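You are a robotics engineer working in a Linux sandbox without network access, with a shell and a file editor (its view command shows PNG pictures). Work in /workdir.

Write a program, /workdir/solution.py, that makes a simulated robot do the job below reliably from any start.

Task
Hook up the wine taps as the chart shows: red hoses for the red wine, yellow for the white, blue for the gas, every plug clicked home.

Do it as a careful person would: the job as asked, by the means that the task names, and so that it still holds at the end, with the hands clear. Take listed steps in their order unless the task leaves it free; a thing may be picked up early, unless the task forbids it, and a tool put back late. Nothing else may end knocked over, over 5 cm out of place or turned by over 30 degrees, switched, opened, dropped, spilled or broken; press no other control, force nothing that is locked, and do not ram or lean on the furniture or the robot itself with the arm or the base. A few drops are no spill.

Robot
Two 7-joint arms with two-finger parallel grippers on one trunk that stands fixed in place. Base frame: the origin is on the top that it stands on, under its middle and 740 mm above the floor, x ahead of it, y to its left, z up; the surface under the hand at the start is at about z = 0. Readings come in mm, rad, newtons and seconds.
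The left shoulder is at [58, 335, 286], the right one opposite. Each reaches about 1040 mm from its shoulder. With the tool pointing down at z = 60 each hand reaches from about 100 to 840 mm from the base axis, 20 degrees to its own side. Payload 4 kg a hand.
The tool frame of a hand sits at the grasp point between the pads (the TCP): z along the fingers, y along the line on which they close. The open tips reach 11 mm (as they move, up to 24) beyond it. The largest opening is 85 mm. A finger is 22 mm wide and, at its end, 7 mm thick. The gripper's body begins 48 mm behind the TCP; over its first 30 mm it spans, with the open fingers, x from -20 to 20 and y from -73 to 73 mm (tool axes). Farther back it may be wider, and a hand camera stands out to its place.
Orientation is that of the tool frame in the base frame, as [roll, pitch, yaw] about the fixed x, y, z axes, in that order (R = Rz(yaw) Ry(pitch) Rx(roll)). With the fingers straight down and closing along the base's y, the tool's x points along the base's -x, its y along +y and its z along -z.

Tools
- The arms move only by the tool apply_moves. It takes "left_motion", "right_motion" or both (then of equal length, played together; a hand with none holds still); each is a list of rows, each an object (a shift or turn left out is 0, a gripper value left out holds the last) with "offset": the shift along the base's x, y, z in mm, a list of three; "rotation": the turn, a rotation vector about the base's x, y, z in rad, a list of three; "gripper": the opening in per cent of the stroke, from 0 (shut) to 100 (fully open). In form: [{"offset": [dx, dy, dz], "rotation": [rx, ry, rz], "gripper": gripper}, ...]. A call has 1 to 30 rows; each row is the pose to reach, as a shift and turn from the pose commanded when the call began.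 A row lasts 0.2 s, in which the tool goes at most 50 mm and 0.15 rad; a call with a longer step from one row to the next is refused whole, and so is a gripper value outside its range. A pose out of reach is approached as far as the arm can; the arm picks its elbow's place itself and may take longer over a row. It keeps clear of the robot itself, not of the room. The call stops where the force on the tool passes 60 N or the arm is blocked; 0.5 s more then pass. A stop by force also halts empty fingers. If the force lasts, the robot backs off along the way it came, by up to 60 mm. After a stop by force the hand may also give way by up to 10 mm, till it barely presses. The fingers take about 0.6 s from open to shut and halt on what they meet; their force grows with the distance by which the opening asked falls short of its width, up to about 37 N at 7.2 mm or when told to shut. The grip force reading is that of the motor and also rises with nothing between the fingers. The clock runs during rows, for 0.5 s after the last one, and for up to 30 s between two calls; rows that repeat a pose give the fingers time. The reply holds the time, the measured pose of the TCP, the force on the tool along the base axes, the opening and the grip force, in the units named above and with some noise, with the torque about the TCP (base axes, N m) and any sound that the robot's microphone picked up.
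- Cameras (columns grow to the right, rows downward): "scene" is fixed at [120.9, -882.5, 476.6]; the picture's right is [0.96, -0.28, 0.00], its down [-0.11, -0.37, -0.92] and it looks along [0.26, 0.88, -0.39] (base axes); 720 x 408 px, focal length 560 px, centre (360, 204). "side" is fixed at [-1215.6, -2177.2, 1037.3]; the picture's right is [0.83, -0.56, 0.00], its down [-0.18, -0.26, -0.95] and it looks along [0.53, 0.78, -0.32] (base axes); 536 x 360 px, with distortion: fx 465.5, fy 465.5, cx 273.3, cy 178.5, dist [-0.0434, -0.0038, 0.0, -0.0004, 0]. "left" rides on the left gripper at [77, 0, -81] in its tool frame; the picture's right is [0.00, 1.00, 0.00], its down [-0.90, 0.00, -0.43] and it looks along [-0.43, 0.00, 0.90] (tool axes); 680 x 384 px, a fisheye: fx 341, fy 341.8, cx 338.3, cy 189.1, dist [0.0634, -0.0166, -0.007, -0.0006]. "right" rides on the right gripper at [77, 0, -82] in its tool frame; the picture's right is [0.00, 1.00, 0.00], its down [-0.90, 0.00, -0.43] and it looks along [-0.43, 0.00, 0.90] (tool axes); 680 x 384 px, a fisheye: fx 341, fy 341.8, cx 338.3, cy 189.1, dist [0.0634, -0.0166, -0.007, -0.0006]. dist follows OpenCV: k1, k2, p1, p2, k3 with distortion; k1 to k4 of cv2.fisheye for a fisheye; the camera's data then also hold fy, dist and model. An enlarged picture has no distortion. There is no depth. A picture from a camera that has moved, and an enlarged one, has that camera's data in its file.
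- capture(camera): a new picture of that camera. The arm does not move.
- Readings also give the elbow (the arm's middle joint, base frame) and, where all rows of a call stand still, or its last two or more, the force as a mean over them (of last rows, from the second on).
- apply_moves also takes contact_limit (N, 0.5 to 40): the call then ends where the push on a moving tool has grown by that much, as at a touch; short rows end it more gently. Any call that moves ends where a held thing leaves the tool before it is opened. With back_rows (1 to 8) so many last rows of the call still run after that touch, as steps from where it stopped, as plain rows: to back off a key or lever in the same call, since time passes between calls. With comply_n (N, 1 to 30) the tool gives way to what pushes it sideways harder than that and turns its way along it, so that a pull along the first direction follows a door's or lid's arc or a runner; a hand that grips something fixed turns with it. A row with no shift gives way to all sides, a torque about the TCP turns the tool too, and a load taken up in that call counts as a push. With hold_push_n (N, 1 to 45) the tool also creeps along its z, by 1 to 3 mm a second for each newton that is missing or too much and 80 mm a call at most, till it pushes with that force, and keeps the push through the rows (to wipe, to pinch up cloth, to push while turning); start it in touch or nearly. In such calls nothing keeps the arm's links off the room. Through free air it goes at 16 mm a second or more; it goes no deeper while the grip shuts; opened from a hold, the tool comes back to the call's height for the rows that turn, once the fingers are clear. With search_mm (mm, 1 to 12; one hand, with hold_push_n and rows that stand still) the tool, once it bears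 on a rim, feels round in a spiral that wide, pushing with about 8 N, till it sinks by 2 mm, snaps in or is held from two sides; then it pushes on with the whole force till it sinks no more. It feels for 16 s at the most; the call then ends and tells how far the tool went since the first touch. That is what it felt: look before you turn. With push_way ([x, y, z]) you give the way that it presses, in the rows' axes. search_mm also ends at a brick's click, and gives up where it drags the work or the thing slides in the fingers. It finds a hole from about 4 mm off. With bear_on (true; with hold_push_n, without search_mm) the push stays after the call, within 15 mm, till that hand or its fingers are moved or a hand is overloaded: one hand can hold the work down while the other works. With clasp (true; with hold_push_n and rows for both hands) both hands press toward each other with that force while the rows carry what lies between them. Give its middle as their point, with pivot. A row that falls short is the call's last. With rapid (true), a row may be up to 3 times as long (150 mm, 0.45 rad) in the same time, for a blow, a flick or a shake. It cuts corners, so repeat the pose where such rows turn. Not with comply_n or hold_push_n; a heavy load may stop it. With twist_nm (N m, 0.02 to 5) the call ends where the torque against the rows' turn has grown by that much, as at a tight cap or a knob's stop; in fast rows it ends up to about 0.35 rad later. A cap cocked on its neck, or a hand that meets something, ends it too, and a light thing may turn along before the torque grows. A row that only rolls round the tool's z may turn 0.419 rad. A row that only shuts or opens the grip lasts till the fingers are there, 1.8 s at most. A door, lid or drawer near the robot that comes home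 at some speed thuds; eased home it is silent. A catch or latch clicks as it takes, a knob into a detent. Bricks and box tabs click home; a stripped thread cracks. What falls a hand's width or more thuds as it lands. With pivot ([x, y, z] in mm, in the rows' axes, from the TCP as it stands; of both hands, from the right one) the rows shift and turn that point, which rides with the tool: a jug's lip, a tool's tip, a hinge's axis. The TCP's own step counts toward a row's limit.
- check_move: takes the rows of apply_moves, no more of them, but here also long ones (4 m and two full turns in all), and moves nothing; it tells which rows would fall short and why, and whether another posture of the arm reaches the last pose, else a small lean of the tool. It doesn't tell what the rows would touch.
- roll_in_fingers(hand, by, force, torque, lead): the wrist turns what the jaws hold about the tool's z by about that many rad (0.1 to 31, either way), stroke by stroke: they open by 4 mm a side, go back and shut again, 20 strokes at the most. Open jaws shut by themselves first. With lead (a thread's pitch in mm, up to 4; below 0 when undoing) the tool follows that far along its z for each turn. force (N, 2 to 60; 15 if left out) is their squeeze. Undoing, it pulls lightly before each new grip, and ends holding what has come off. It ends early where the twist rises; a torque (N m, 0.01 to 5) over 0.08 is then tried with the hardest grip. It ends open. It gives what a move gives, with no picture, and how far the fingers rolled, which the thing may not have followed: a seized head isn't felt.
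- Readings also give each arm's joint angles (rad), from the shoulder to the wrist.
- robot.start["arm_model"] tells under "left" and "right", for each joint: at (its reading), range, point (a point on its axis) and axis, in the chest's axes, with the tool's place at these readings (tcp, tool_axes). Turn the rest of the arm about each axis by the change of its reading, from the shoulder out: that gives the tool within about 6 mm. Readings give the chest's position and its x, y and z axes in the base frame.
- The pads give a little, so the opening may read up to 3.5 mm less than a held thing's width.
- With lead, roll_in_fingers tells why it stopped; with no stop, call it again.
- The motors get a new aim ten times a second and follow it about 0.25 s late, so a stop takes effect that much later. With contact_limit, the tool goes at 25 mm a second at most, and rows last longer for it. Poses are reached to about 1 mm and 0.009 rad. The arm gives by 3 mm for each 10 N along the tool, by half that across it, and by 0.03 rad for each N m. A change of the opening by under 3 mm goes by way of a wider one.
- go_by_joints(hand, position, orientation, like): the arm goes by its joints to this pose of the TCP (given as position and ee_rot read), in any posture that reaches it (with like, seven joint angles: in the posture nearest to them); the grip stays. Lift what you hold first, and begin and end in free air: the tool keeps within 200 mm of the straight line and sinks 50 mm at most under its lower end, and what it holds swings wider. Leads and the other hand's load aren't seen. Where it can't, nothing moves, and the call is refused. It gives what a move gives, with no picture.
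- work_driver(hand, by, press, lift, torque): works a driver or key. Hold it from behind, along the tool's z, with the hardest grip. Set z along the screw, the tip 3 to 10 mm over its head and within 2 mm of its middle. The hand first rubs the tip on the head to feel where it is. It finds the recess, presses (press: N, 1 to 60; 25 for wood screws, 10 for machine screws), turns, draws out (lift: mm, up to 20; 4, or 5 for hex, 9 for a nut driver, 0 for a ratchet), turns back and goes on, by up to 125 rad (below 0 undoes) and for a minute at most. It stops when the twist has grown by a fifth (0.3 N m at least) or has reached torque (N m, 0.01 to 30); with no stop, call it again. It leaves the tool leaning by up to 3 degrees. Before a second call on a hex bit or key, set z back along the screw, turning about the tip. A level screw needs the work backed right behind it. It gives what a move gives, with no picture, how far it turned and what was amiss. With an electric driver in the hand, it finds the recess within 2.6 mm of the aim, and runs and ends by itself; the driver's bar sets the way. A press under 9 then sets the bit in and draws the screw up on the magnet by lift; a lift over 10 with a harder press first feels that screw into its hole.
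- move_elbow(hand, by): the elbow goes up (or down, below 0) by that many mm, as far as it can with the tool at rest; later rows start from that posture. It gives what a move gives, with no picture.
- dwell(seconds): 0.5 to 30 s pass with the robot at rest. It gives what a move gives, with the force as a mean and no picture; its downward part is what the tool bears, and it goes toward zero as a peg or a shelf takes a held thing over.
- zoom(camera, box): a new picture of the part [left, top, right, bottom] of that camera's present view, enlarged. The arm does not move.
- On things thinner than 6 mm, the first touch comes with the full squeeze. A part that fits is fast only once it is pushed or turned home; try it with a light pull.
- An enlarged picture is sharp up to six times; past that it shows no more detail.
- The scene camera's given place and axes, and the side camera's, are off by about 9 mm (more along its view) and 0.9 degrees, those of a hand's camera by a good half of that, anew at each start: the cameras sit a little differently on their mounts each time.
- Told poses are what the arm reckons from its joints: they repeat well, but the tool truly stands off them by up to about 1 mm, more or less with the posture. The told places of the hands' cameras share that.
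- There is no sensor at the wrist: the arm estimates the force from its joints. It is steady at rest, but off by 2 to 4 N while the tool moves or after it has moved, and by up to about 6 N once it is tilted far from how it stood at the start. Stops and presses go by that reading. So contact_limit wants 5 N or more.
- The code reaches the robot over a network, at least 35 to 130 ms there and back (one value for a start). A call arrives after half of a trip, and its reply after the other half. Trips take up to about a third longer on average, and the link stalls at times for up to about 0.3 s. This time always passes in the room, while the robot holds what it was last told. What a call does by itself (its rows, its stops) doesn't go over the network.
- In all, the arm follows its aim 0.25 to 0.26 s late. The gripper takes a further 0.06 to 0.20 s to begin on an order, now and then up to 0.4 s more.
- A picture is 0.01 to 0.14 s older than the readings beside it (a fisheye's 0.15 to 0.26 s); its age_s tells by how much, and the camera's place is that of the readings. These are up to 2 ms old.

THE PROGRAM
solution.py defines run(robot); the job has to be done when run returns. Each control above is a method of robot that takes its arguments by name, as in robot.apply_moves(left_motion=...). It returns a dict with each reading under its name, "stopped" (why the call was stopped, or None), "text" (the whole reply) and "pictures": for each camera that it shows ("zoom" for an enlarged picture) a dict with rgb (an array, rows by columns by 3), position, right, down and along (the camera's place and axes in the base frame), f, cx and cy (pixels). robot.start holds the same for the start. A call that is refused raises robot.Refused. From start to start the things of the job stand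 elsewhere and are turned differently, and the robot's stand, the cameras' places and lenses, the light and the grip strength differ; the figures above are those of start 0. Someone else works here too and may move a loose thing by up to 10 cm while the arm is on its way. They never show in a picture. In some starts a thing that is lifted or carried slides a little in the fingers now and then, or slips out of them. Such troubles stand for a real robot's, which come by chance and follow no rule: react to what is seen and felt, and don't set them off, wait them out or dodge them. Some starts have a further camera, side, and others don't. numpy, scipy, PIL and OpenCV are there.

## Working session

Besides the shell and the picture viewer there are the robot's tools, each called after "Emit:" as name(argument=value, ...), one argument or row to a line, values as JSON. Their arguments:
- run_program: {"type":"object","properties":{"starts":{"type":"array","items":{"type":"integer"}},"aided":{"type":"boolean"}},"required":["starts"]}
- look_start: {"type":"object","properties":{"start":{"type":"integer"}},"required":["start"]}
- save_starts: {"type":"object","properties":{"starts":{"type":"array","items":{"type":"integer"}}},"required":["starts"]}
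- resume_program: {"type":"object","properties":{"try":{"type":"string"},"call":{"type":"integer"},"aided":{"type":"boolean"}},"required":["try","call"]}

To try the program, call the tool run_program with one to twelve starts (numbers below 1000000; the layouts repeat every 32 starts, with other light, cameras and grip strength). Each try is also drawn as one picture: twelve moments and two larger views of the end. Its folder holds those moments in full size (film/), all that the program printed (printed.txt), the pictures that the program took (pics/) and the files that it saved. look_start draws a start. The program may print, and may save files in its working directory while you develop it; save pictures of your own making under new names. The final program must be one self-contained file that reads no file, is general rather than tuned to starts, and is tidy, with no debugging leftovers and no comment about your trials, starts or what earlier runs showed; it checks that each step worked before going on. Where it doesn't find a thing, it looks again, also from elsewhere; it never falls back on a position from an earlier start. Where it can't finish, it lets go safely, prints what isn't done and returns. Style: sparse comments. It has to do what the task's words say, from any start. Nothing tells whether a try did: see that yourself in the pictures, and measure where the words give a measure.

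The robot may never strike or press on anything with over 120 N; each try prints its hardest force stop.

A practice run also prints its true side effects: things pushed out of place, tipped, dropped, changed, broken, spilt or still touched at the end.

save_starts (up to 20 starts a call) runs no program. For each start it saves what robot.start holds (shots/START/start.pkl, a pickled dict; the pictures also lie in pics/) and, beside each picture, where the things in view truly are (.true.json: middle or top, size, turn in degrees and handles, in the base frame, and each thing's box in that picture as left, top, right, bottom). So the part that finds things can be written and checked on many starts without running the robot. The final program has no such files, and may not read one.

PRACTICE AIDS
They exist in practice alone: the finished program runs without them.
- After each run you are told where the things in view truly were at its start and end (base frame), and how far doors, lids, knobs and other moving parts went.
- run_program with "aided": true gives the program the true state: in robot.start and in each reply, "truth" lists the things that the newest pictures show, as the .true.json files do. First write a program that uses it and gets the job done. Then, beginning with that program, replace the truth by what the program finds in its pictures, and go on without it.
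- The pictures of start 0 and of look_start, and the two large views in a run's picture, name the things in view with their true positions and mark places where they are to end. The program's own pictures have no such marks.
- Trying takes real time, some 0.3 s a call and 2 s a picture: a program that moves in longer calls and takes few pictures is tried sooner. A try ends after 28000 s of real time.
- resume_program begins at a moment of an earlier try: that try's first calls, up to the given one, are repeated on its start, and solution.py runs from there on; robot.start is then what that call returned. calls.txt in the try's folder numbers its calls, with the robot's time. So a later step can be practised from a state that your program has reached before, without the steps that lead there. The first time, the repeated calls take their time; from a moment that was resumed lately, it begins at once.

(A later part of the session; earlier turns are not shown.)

View /workdir/tmp/scene0.png

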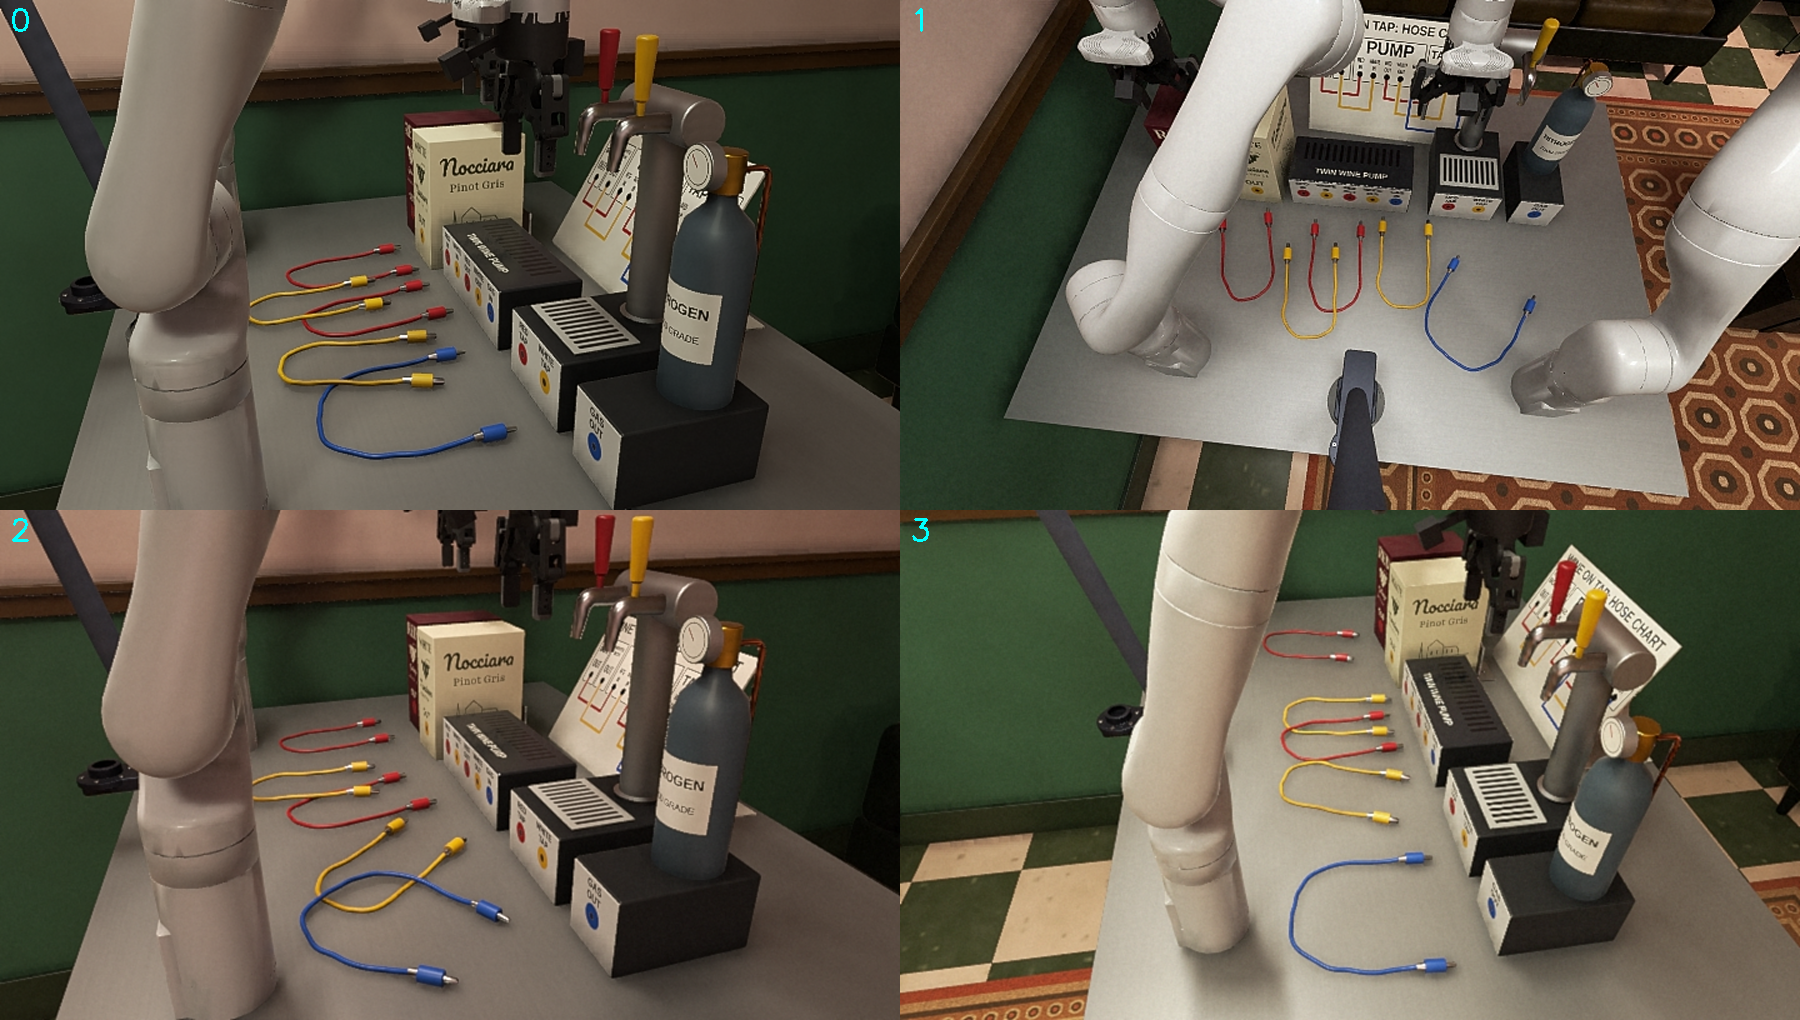

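View /workdir/tmp/scene1.png

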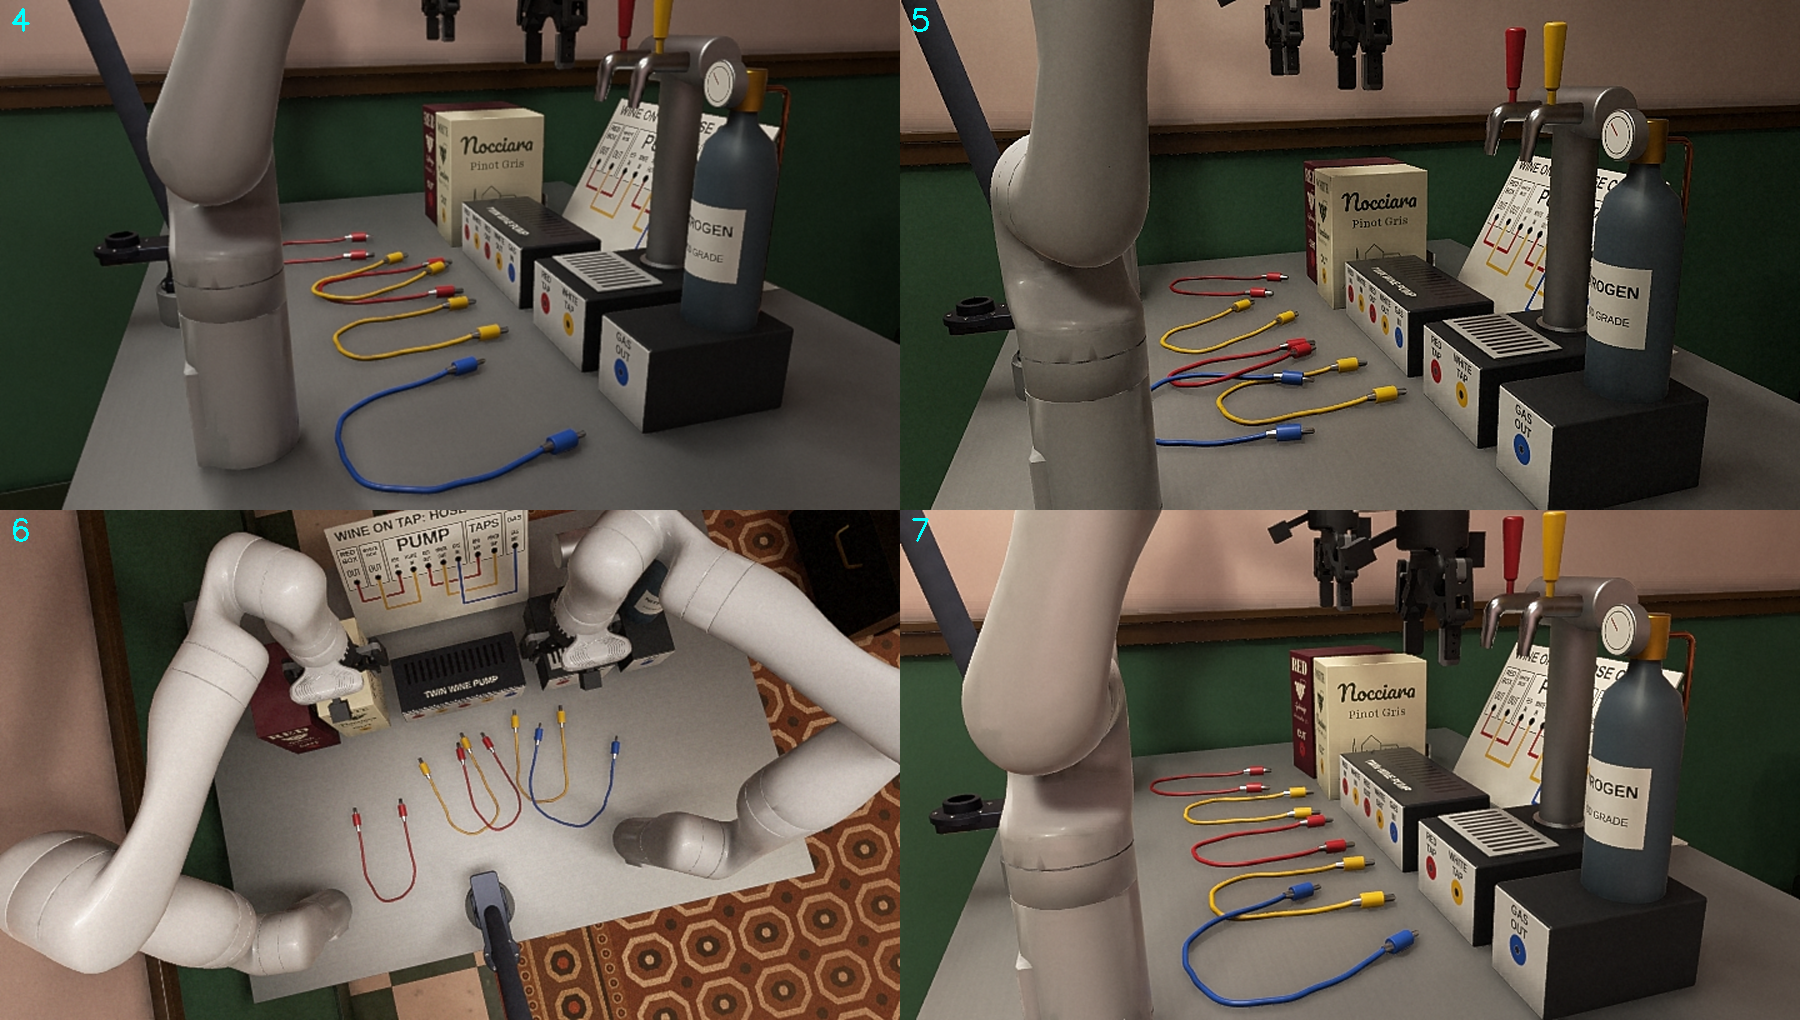

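View /workdir/tmp/scene2.png

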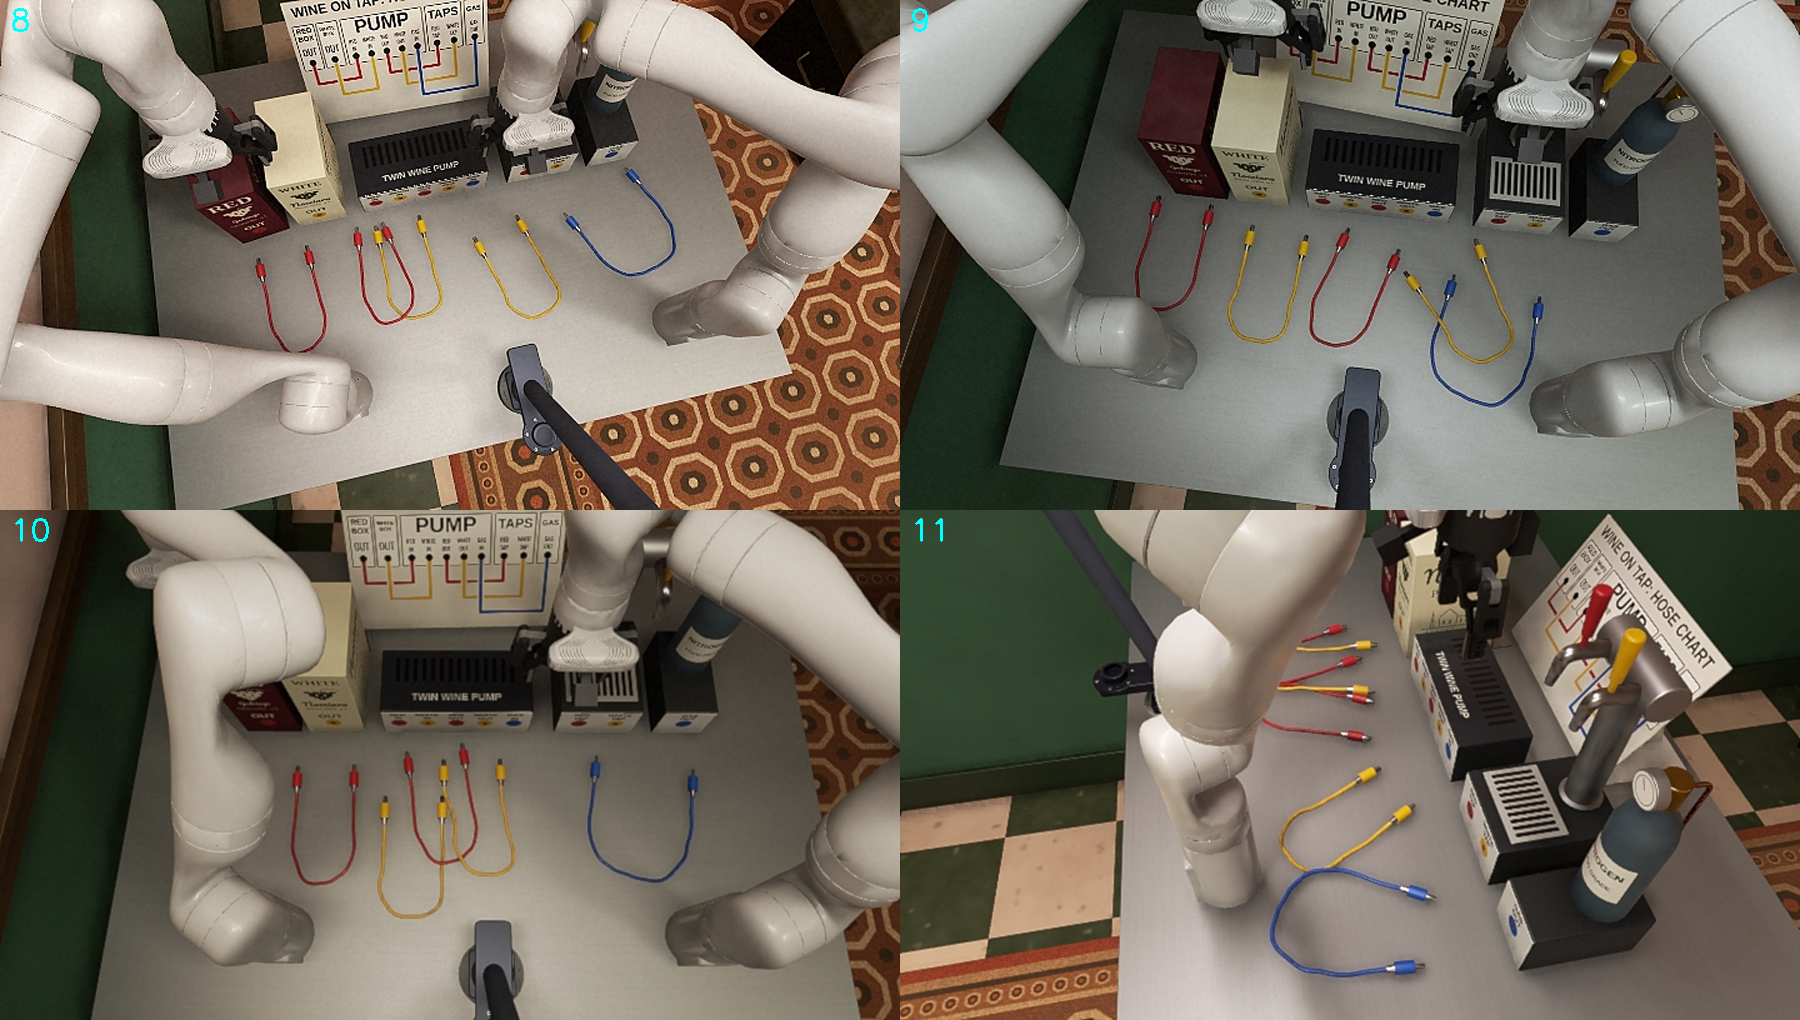

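View /workdir/tmp/scene3.png

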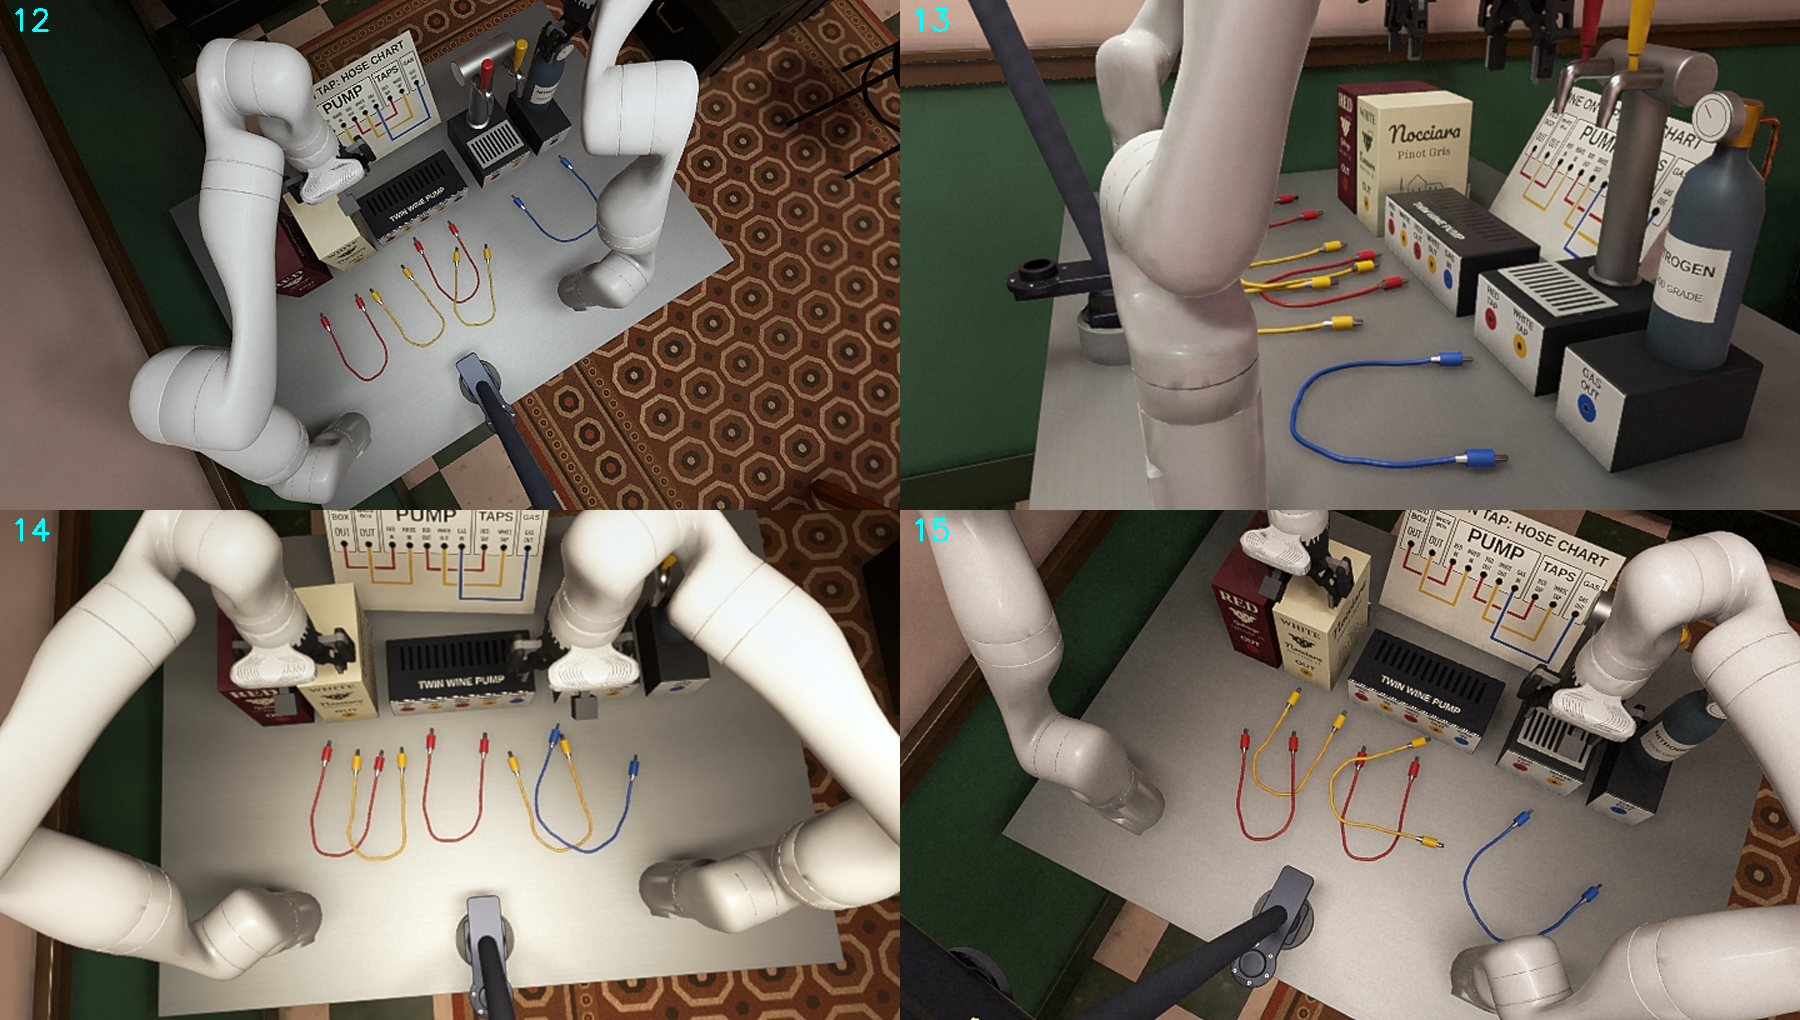

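Emit:
save_starts(
  starts=[16,17,18,19,20,21,22,23,24,25,26,27,28,29,30,31],
)

```text
shots/16: start.pkl, pics/000_scene.true.json, pics/000_right.true.json, pics/000_left.true.json, pics/000_side.true.json
shots/17: start.pkl, pics/000_scene.true.json, pics/000_right.true.json, pics/000_left.true.json, pics/000_side.true.json
shots/18: start.pkl, pics/000_scene.true.json, pics/000_right.true.json, pics/000_left.true.json, pics/000_side.true.json
shots/19: start.pkl, pics/000_scene.true.json, pics/000_right.true.json, pics/000_left.true.json, pics/000_side.true.json
shots/20: start.pkl, pics/000_scene.true.json, pics/000_right.true.json, pics/000_left.true.json, pics/000_side.true.json
shots/21: start.pkl, pics/000_scene.true.json, pics/000_right.true.json, pics/000_left.true.json, pics/000_side.true.json
shots/22: start.pkl, pics/000_scene.true.json, pics/000_right.true.json, pics/000_left.true.json, pics/000_side.true.json
shots/23: start.pkl, pics/000_scene.true.json, pics/000_right.true.json, pics/000_left.true.json, pics/000_side.true.json
shots/24: start.pkl, pics/000_scene.true.json, pics/000_right.true.json, pics/000_left.true.json, pics/000_side.true.json
shots/25: start.pkl, pics/000_scene.true.json, pics/000_right.true.json, pics/000_left.true.json, pics/000_side.true.json
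shots/26: start.pkl, pics/000_scene.true.json, pics/000_right.true.json, pics/000_left.true.json, pics/000_side.true.json
shots/27: start.pkl, pics/000_scene.true.json, pics/000_right.true.json, pics/000_left.true.json, pics/000_side.true.json
shots/28: start.pkl, pics/000_scene.true.json, pics/000_right.true.json, pics/000_left.true.json, pics/000_side.true.json
shots/29: start.pkl, pics/000_scene.true.json, pics/000_right.true.json, pics/000_left.true.json, pics/000_side.true.json
shots/30: start.pkl, pics/000_scene.true.json, pics/000_right.true.json, pics/000_left.true.json, pics/000_side.true.json
shots/31: start.pkl, pics/000_scene.true.json, pics/000_right.true.json, pics/000_left.true.json, pics/000_side.true.json
```

```bash
cd /workdir; cat > tmp/layouts.py <<'E'
import json,glob,pickle,numpy as np,cv2
COL={'red':(0,0,220),'yellow':(0,200,230),'blue':(220,80,0),'white':(120,120,120)}
tiles=[]
for i in range(32):
    things={}
    for f in glob.glob(f'shots/{i}/pics/*.true.json'):
        for t in json.load(open(f))['things']:
            things[(t['name'],tuple(t['centre']))]=t
    s=pickle.load(open(f'shots/{i}/start.pkl','rb'))
    im=np.full((270,450,3),255,np.uint8)
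    P=lambda p:(int(225-p[1]*0.42),int(260-p[0]*0.42))
    for y in (330,-330): cv2.circle(im,P((60,y)),20,(0,0,0),1)
    cv2.circle(im,P((0,0)),15,(0,0,0),1)
    for t in things.values():
        c=COL.get(t['name'].split()[0],(0,0,0))
        if 'plug' in t['name']:
            a=np.radians(t['yaw']+90); d=np.array([np.cos(a),np.sin(a)])*25
            p=np.array(t['centre'][:2]); cv2.line(im,P(p-d),P(p+d),c,6)
        elif 'hose' in t['name']:
            cv2.polylines(im,[np.array([P(p) for p in t['corners']])],True,c,1)
        else:
            a=np.radians(t['yaw']); u=np.array([np.cos(a),np.sin(a)]); v=np.array([-u[1],u[0]]); p=np.array(t['centre'][:2])
            w,h=t['size'][0]/2,t['size'][1]/2
            cv2.polylines(im,[np.array([P(p+a*w*u+b*h*v) for a,b in((1,1),(1,-1),(-1,-1),(-1,1))])],True,c,1)
            print(i,t['name'],t['centre'],t['size'],t['yaw'], 'plug yaws',sorted(int(q['yaw']+90) for q in things.values() if 'plug' in q['name']), 'z',max(q['centre'][2] for q in things.values() if 'plug' in q['name']), 'x',min(q['centre'][0] for q in things.values() if 'plug' in q['name']),max(q['centre'][0] for q in things.values() if 'plug' in q['name']))
    for h in('left','right'): cv2.drawMarker(im,P(s[h+'_position']),(0,150,0))
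    cv2.putText(im,str(i),(5,25),0,.8,(0,0,0),2); cv2.rectangle(im,(0,0),(449,269),(0,0,0),1)
    tiles.append(im)
for g in range(2):
    cv2.imwrite(f'tmp/lay{g}.png',np.vstack([np.hstack(tiles[16*g+4*r:16*g+4*r+4]) for r in range(4)]))
E
python3 tmp/layouts.py; python3 -c "
import pickle
for i in range(32):
    s=pickle.load(open(f'shots/{i}/start.pkl','rb'))
    print(i,s['left_joint angles'],s['right_joint angles'],s['pictures']['left']['f'],s['pictures']['right']['f'], s['pictures']['left'].get('model'), s['left_position'][2], s['right_position'][2])
"
```

```text
0 white wine box [483.0, 211.0, 110.0] [100.0, 165.0, 220.0] -89.0 plug yaws [-16, -12, 0, 1, 1, 5, 5, 5, 5, 6] z 9.0 x 277.0 365.0
1 red wine box [498.0, 385.0, 110.0] [100.0, 165.0, 220.0] -90.0 plug yaws [-26, -26, 2, 2, 4, 4, 6, 7, 14, 14] z 9.0 x 222.0 374.0
2 white wine box [488.0, 207.0, 110.0] [100.0, 165.0, 220.0] -89.0 plug yaws [-55, -34, -8, -7, 4, 4, 7, 10, 38, 39] z 9.0 x 250.0 344.0
3 white wine box [493.0, 221.0, 110.0] [100.0, 165.0, 220.0] -87.0 plug yaws [-23, -23, -16, -16, -9, -9, -5, -5, 1, 3] z 9.0 x 316.0 369.0
4 white wine box [490.0, 213.0, 110.0] [100.0, 165.0, 220.0] -92.0 plug yaws [-10, -10, -6, 3, 5, 5, 14, 14, 24, 31] z 9.0 x 244.0 355.0
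5 white wine box [487.0, 217.0, 110.0] [100.0, 165.0, 220.0] -90.0 plug yaws [-28, -28, -23, -10, 2, 2, 3, 32, 33, 33] z 9.0 x 242.0 368.0
6 white wine box [497.0, 170.0, 110.0] [100.0, 165.0, 220.0] -90.0 plug yaws [-23, -22, -9, -9, -2, -2, 1, 12, 13, 17] z 9.0 x 232.0 364.0
7 white wine box [495.0, 218.0, 110.0] [100.0, 165.0, 220.0] -94.0 plug yaws [-13, -13, -10, -10, -8, -6, 0, 0, 19, 24] z 9.0 x 283.0 367.0
8 white wine box [498.0, 320.0, 110.0] [100.0, 165.0, 220.0] -90.0 plug yaws [-4, 1, 3, 3, 3, 13, 16, 16, 25, 25] z 9.0 x 289.0 374.0
9 white wine box [448.0, 220.0, 110.0] [100.0, 165.0, 220.0] -90.0 plug yaws [-17, -17, -13, -6, -5, -5, -3, -3, 23, 41] z 9.0 x 221.0 329.0
10 red wine box [498.0, 385.0, 110.0] [100.0, 165.0, 220.0] -90.0 plug yaws [-8, -8, 0, 0, 1, 2, 2, 2, 8, 9] z 9.0 x 267.0 367.0
11 white wine box [497.0, 120.0, 110.0] [100.0, 165.0, 220.0] -90.0 plug yaws [-29, -28, -23, -15, -6, -5, 13, 15, 25, 30] z 9.0 x 274.0 345.0
12 white wine box [493.0, 102.0, 110.0] [100.0, 165.0, 220.0] -90.0 plug yaws [-33, -25, -4, -2, -2, -2, 6, 6, 9, 9] z 9.0 x 260.0 372.0
13 red wine box [498.0, 385.0, 110.0] [100.0, 165.0, 220.0] -90.0 plug yaws [-17, -17, -12, -4, 7, 7, 8, 11, 11, 11] z 9.0 x 267.0 371.0
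14 white wine box [496.0, 215.0, 110.0] [100.0, 165.0, 220.0] -88.0 plug yaws [-23, -17, -15, -15, -9, -9, -8, -3, 11, 13] z 9.0 x 281.0 361.0
15 white wine box [497.0, 170.0, 110.0] [100.0, 165.0, 220.0] -90.0 plug yaws [-80, -44, -26, -25, -3, -2, 9, 10, 24, 26] z 10.0 x 229.0 393.0
16 white wine box [497.0, 170.0, 110.0] [100.0, 165.0, 220.0] -90.0 plug yaws [-19, -5, -2, -2, 4, 4, 13, 13, 25, 58] z 10.0 x 173.0 355.0
17 red wine box [497.0, 385.0, 110.0] [100.0, 165.0, 220.0] -90.0 plug yaws [-17, -17, -11, -11, 1, 2, 10, 12, 24, 24] z 9.0 x 281.0 362.0
18 white wine box [494.0, 115.0, 110.0] [100.0, 165.0, 220.0] -88.0 plug yaws [-22, -6, 3, 3, 4, 4, 5, 5, 31, 36] z 9.0 x 246.0 347.0
19 white wine box [488.0, 216.0, 110.0] [100.0, 165.0, 220.0] -92.0 plug yaws [-8, -8, -3, -3, 1, 3, 4, 10, 29, 30] z 9.0 x 267.0 377.0
20 white wine box [487.0, 221.0, 110.0] [100.0, 165.0, 220.0] -93.0 plug yaws [-51, -28, -21, -21, -16, -16, -11, -11, -1, 3] z 9.0 x 194.0 365.0
21 white wine box [496.0, 205.0, 110.0] [100.0, 165.0, 220.0] -93.0 plug yaws [-20, -20, -10, -10, 3, 3, 5, 5, 6, 6] z 9.0 x 319.0 356.0
22 white wine box [498.0, 220.0, 110.0] [100.0, 165.0, 220.0] -90.0 plug yaws [-1, 0, 0, 10, 10, 13, 28, 32, 39, 47] z 9.0 x 270.0 369.0
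23 white wine box [493.0, 207.0, 110.0] [100.0, 165.0, 220.0] -93.0 plug yaws [-9, -9, -4, -3, -3, -1, 9, 9, 42, 62] z 9.0 x 233.0 370.0
24 white wine box [498.0, 270.0, 110.0] [100.0, 165.0, 220.0] -90.0 plug yaws [-28, -27, -2, -2, 9, 9, 19, 19, 73, 123] z 9.0 x 256.0 371.0
25 red wine box [498.0, 435.0, 110.0] [100.0, 165.0, 220.0] -90.0 plug yaws [-20, -20, -9, 0, 2, 2, 5, 5, 16, 18] z 9.0 x 268.0 370.0
26 white wine box [498.0, 270.0, 110.0] [100.0, 165.0, 220.0] -90.0 plug yaws [-13, -13, -10, -10, -4, 0, 0, 3, 20, 20] z 9.0 x 297.0 363.0
27 white wine box [498.0, 220.0, 110.0] [100.0, 165.0, 220.0] -90.0 plug yaws [-5, -4, -3, 0, 0, 3, 7, 9, 22, 22] z 9.0 x 321.0 373.0
28 white wine box [494.0, 207.0, 110.0] [100.0, 165.0, 220.0] -88.0 plug yaws [-3, -2, -1, -1, 4, 4, 11, 15, 15, 15] z 9.0 x 248.0 355.0
29 white wine box [498.0, 220.0, 110.0] [100.0, 165.0, 220.0] -90.0 plug yaws [-9, -8, -3, 2, 3, 5, 7, 7, 13, 13] z 9.0 x 304.0 359.0
30 white wine box [486.0, 205.0, 110.0] [100.0, 165.0, 220.0] -95.0 plug yaws [1, 1, 14, 15, 16, 16, 18, 18, 19, 20] z 9.0 x 254.0 373.0
31 white wine box [497.0, 170.0, 110.0] [100.0, 165.0, 220.0] -90.0 plug yaws [-13, -8, -8, -4, 0, 0, 7, 13, 13, 20] z 9.0 x 269.0 362.0
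0 [-0.304, 0.527, -0.922, 1.45, 0.422, 1.368, 2.506] [-0.374, 0.353, -0.998, 1.674, 0.307, 1.283, 2.456] 341.0 341.0 fisheye 282.8 286.3
1 [-2.267, -0.819, -1.255, 1.766, -0.771, 1.66, -2.086] [0.131, 0.405, -0.565, 1.508, 0.222, 1.29, 2.423] 341.0 341.0 fisheye 283.0 278.9
2 [-0.445, 0.408, -0.916, 1.449, 0.323, 1.443, 2.667] [-0.094, 0.332, -0.735, 1.511, 0.223, 1.384, 2.487] 341.0 341.0 fisheye 326.2 318.8
3 [0.136, 0.087, -0.478, 1.538, 0.04, 1.525, 2.527] [-0.037, 0.347, -0.714, 1.443, 0.229, 1.435, 2.463] 341.0 341.0 fisheye 382.0 332.0
4 [-0.25, 0.176, -0.679, 1.562, 0.112, 1.445, 2.709] [-0.035, 0.351, -0.717, 1.442, 0.229, 1.435, 2.459] 341.0 341.0 fisheye 351.9 332.0
5 [0.384, 0.021, -0.147, 1.593, 0.003, 1.527, 2.611] [0.365, 0.169, -0.337, 1.496, 0.056, 1.485, 2.44] 341.0 341.0 fisheye 383.4 365.2
6 [0.101, 0.314, -0.51, 1.443, 0.152, 1.424, 2.531] [-0.475, 0.335, -1.077, 1.682, 0.305, 1.306, 2.48] 341.0 341.0 fisheye 332.1 295.3
7 [0.021, 0.257, -0.492, 1.564, 0.124, 1.353, 2.615] [-0.173, 0.351, -0.803, 1.63, 0.262, 1.272, 2.464] 341.0 341.0 fisheye 316.9 282.2
8 [1.866, -0.595, 1.271, 1.628, 0.569, 1.688, 2.566] [0.684, 0.312, -0.093, 1.522, 0.03, 1.309, 2.363] 341.0 341.0 fisheye 368.6 296.0
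9 [-0.079, 0.267, -0.66, 1.393, 0.162, 1.536, 2.571] [0.278, 0.091, -0.337, 1.518, 0.03, 1.538, 2.527] 341.0 341.0 fisheye 373.2 385.2
10 [0.63, 0.504, 1.211, 1.545, -0.473, 1.422, -2.529] [0.45, 0.215, -0.278, 1.555, 0.059, 1.379, 2.407] 341.0 341.0 fisheye 292.8 328.0
11 [0.363, 0.401, -0.34, 1.203, 0.129, 1.559, 2.463] [1.939, -0.515, 1.143, 1.679, 0.473, 1.684, 2.349] 341.0 341.0 fisheye 361.6 382.5
12 [0.654, 0.475, -0.005, 0.988, 0.003, 1.681, 2.482] [0.215, 0.433, 0.92, 1.335, -0.342, 1.534, -2.471] 341.0 341.0 fisheye 384.6 342.5
13 [0.384, 0.6, 1.03, 1.377, -0.511, 1.442, -2.513] [0.213, 0.356, -0.442, 1.386, 0.152, 1.431, 2.492] 341.0 341.0 fisheye 277.2 329.0
14 [-0.625, 0.319, -1.223, 1.648, 0.307, 1.391, 2.503] [0.3, 0.155, -0.389, 1.522, 0.059, 1.475, 2.45] 341.0 341.0 fisheye 323.2 363.0
15 [-0.145, 0.354, -0.792, 1.588, 0.26, 1.307, 2.456] [-0.885, 0.415, -1.536, 1.754, 0.429, 1.391, 2.409] 341.0 341.0 fisheye 292.1 309.9
16 [-0.042, 0.346, -0.675, 1.562, 0.22, 1.311, 2.48] [-0.649, 0.44, -1.47, 1.489, 0.438, 1.6, 2.346] 341.0 341.0 fisheye 294.0 372.7
17 [0.515, 0.627, 1.19, 1.4, -0.578, 1.492, -2.492] [0.204, 0.407, -0.506, 1.417, 0.197, 1.367, 2.426] 341.0 341.0 fisheye 286.2 301.5
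18 [0.478, 0.225, -0.274, 1.429, 0.059, 1.496, 2.391] [1.908, -0.682, 1.307, 1.791, 0.654, 1.564, 2.461] 341.0 341.0 fisheye 363.7 307.9
19 [0.295, 0.113, -0.344, 1.511, 0.037, 1.522, 2.501] [-0.03, 0.351, -0.714, 1.438, 0.229, 1.436, 2.457] 341.0 341.0 fisheye 380.0 333.0
20 [-0.218, 0.215, -0.691, 1.597, 0.14, 1.379, 2.653] [0.272, 0.148, -0.415, 1.463, 0.059, 1.545, 2.456] 341.0 341.0 fisheye 329.6 384.8
21 [0.173, 0.084, -0.435, 1.534, 0.035, 1.531, 2.534] [-0.161, 0.337, -0.789, 1.59, 0.244, 1.316, 2.48] 341.0 341.0 fisheye 383.7 297.3
22 [-0.291, 0.421, -1.061, 1.529, 0.37, 1.408, 2.349] [-0.487, 0.382, -1.244, 1.459, 0.361, 1.553, 2.402] 341.0 341.0 fisheye 314.2 366.2
23 [-0.648, 0.435, -1.389, 1.646, 0.433, 1.424, 2.351] [0.379, 0.194, -0.337, 1.553, 0.065, 1.405, 2.421] 341.0 341.0 fisheye 317.8 338.5
24 [0.998, 0.305, 1.33, 1.491, -0.297, 1.573, -2.82] [0.777, 0.22, 0.099, 1.374, -0.021, 1.548, 2.463] 341.0 341.0 fisheye 375.6 379.5
25 [0.415, 0.367, 0.817, 1.539, -0.272, 1.353, -2.714] [0.787, 0.302, 0.026, 1.257, -0.009, 1.583, 2.381] 341.0 341.0 fisheye 297.7 382.1
26 [-0.763, 0.464, -1.592, 1.534, 0.464, 1.613, 2.334] [0.433, 0.44, -0.248, 1.388, 0.108, 1.328, 2.456] 341.0 341.0 fisheye 371.4 282.7
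27 [-0.513, 0.372, -1.136, 1.731, 0.354, 1.265, 2.436] [0.234, 0.148, -0.457, 1.494, 0.065, 1.513, 2.452] 341.0 341.0 fisheye 278.2 375.4
28 [0.197, 0.119, -0.456, 1.52, 0.051, 1.515, 2.491] [-0.223, 0.305, -0.81, 1.607, 0.225, 1.325, 2.522] 341.0 341.0 fisheye 377.6 304.6
29 [-0.606, 0.52, -1.438, 1.67, 0.522, 1.421, 2.241] [-0.316, 0.269, -0.874, 1.567, 0.208, 1.405, 2.566] 341.0 341.0 fisheye 299.9 332.7
30 [0.202, 0.129, -0.463, 1.496, 0.058, 1.531, 2.477] [-0.309, 0.286, -0.862, 1.641, 0.222, 1.316, 2.553] 341.0 341.0 fisheye 381.9 304.2
31 [0.454, 0.194, -0.267, 1.431, 0.051, 1.522, 2.423] [2.056, -0.468, 1.276, 1.621, 0.449, 1.656, 2.37] 341.0 341.0 fisheye 374.7 384.5
```

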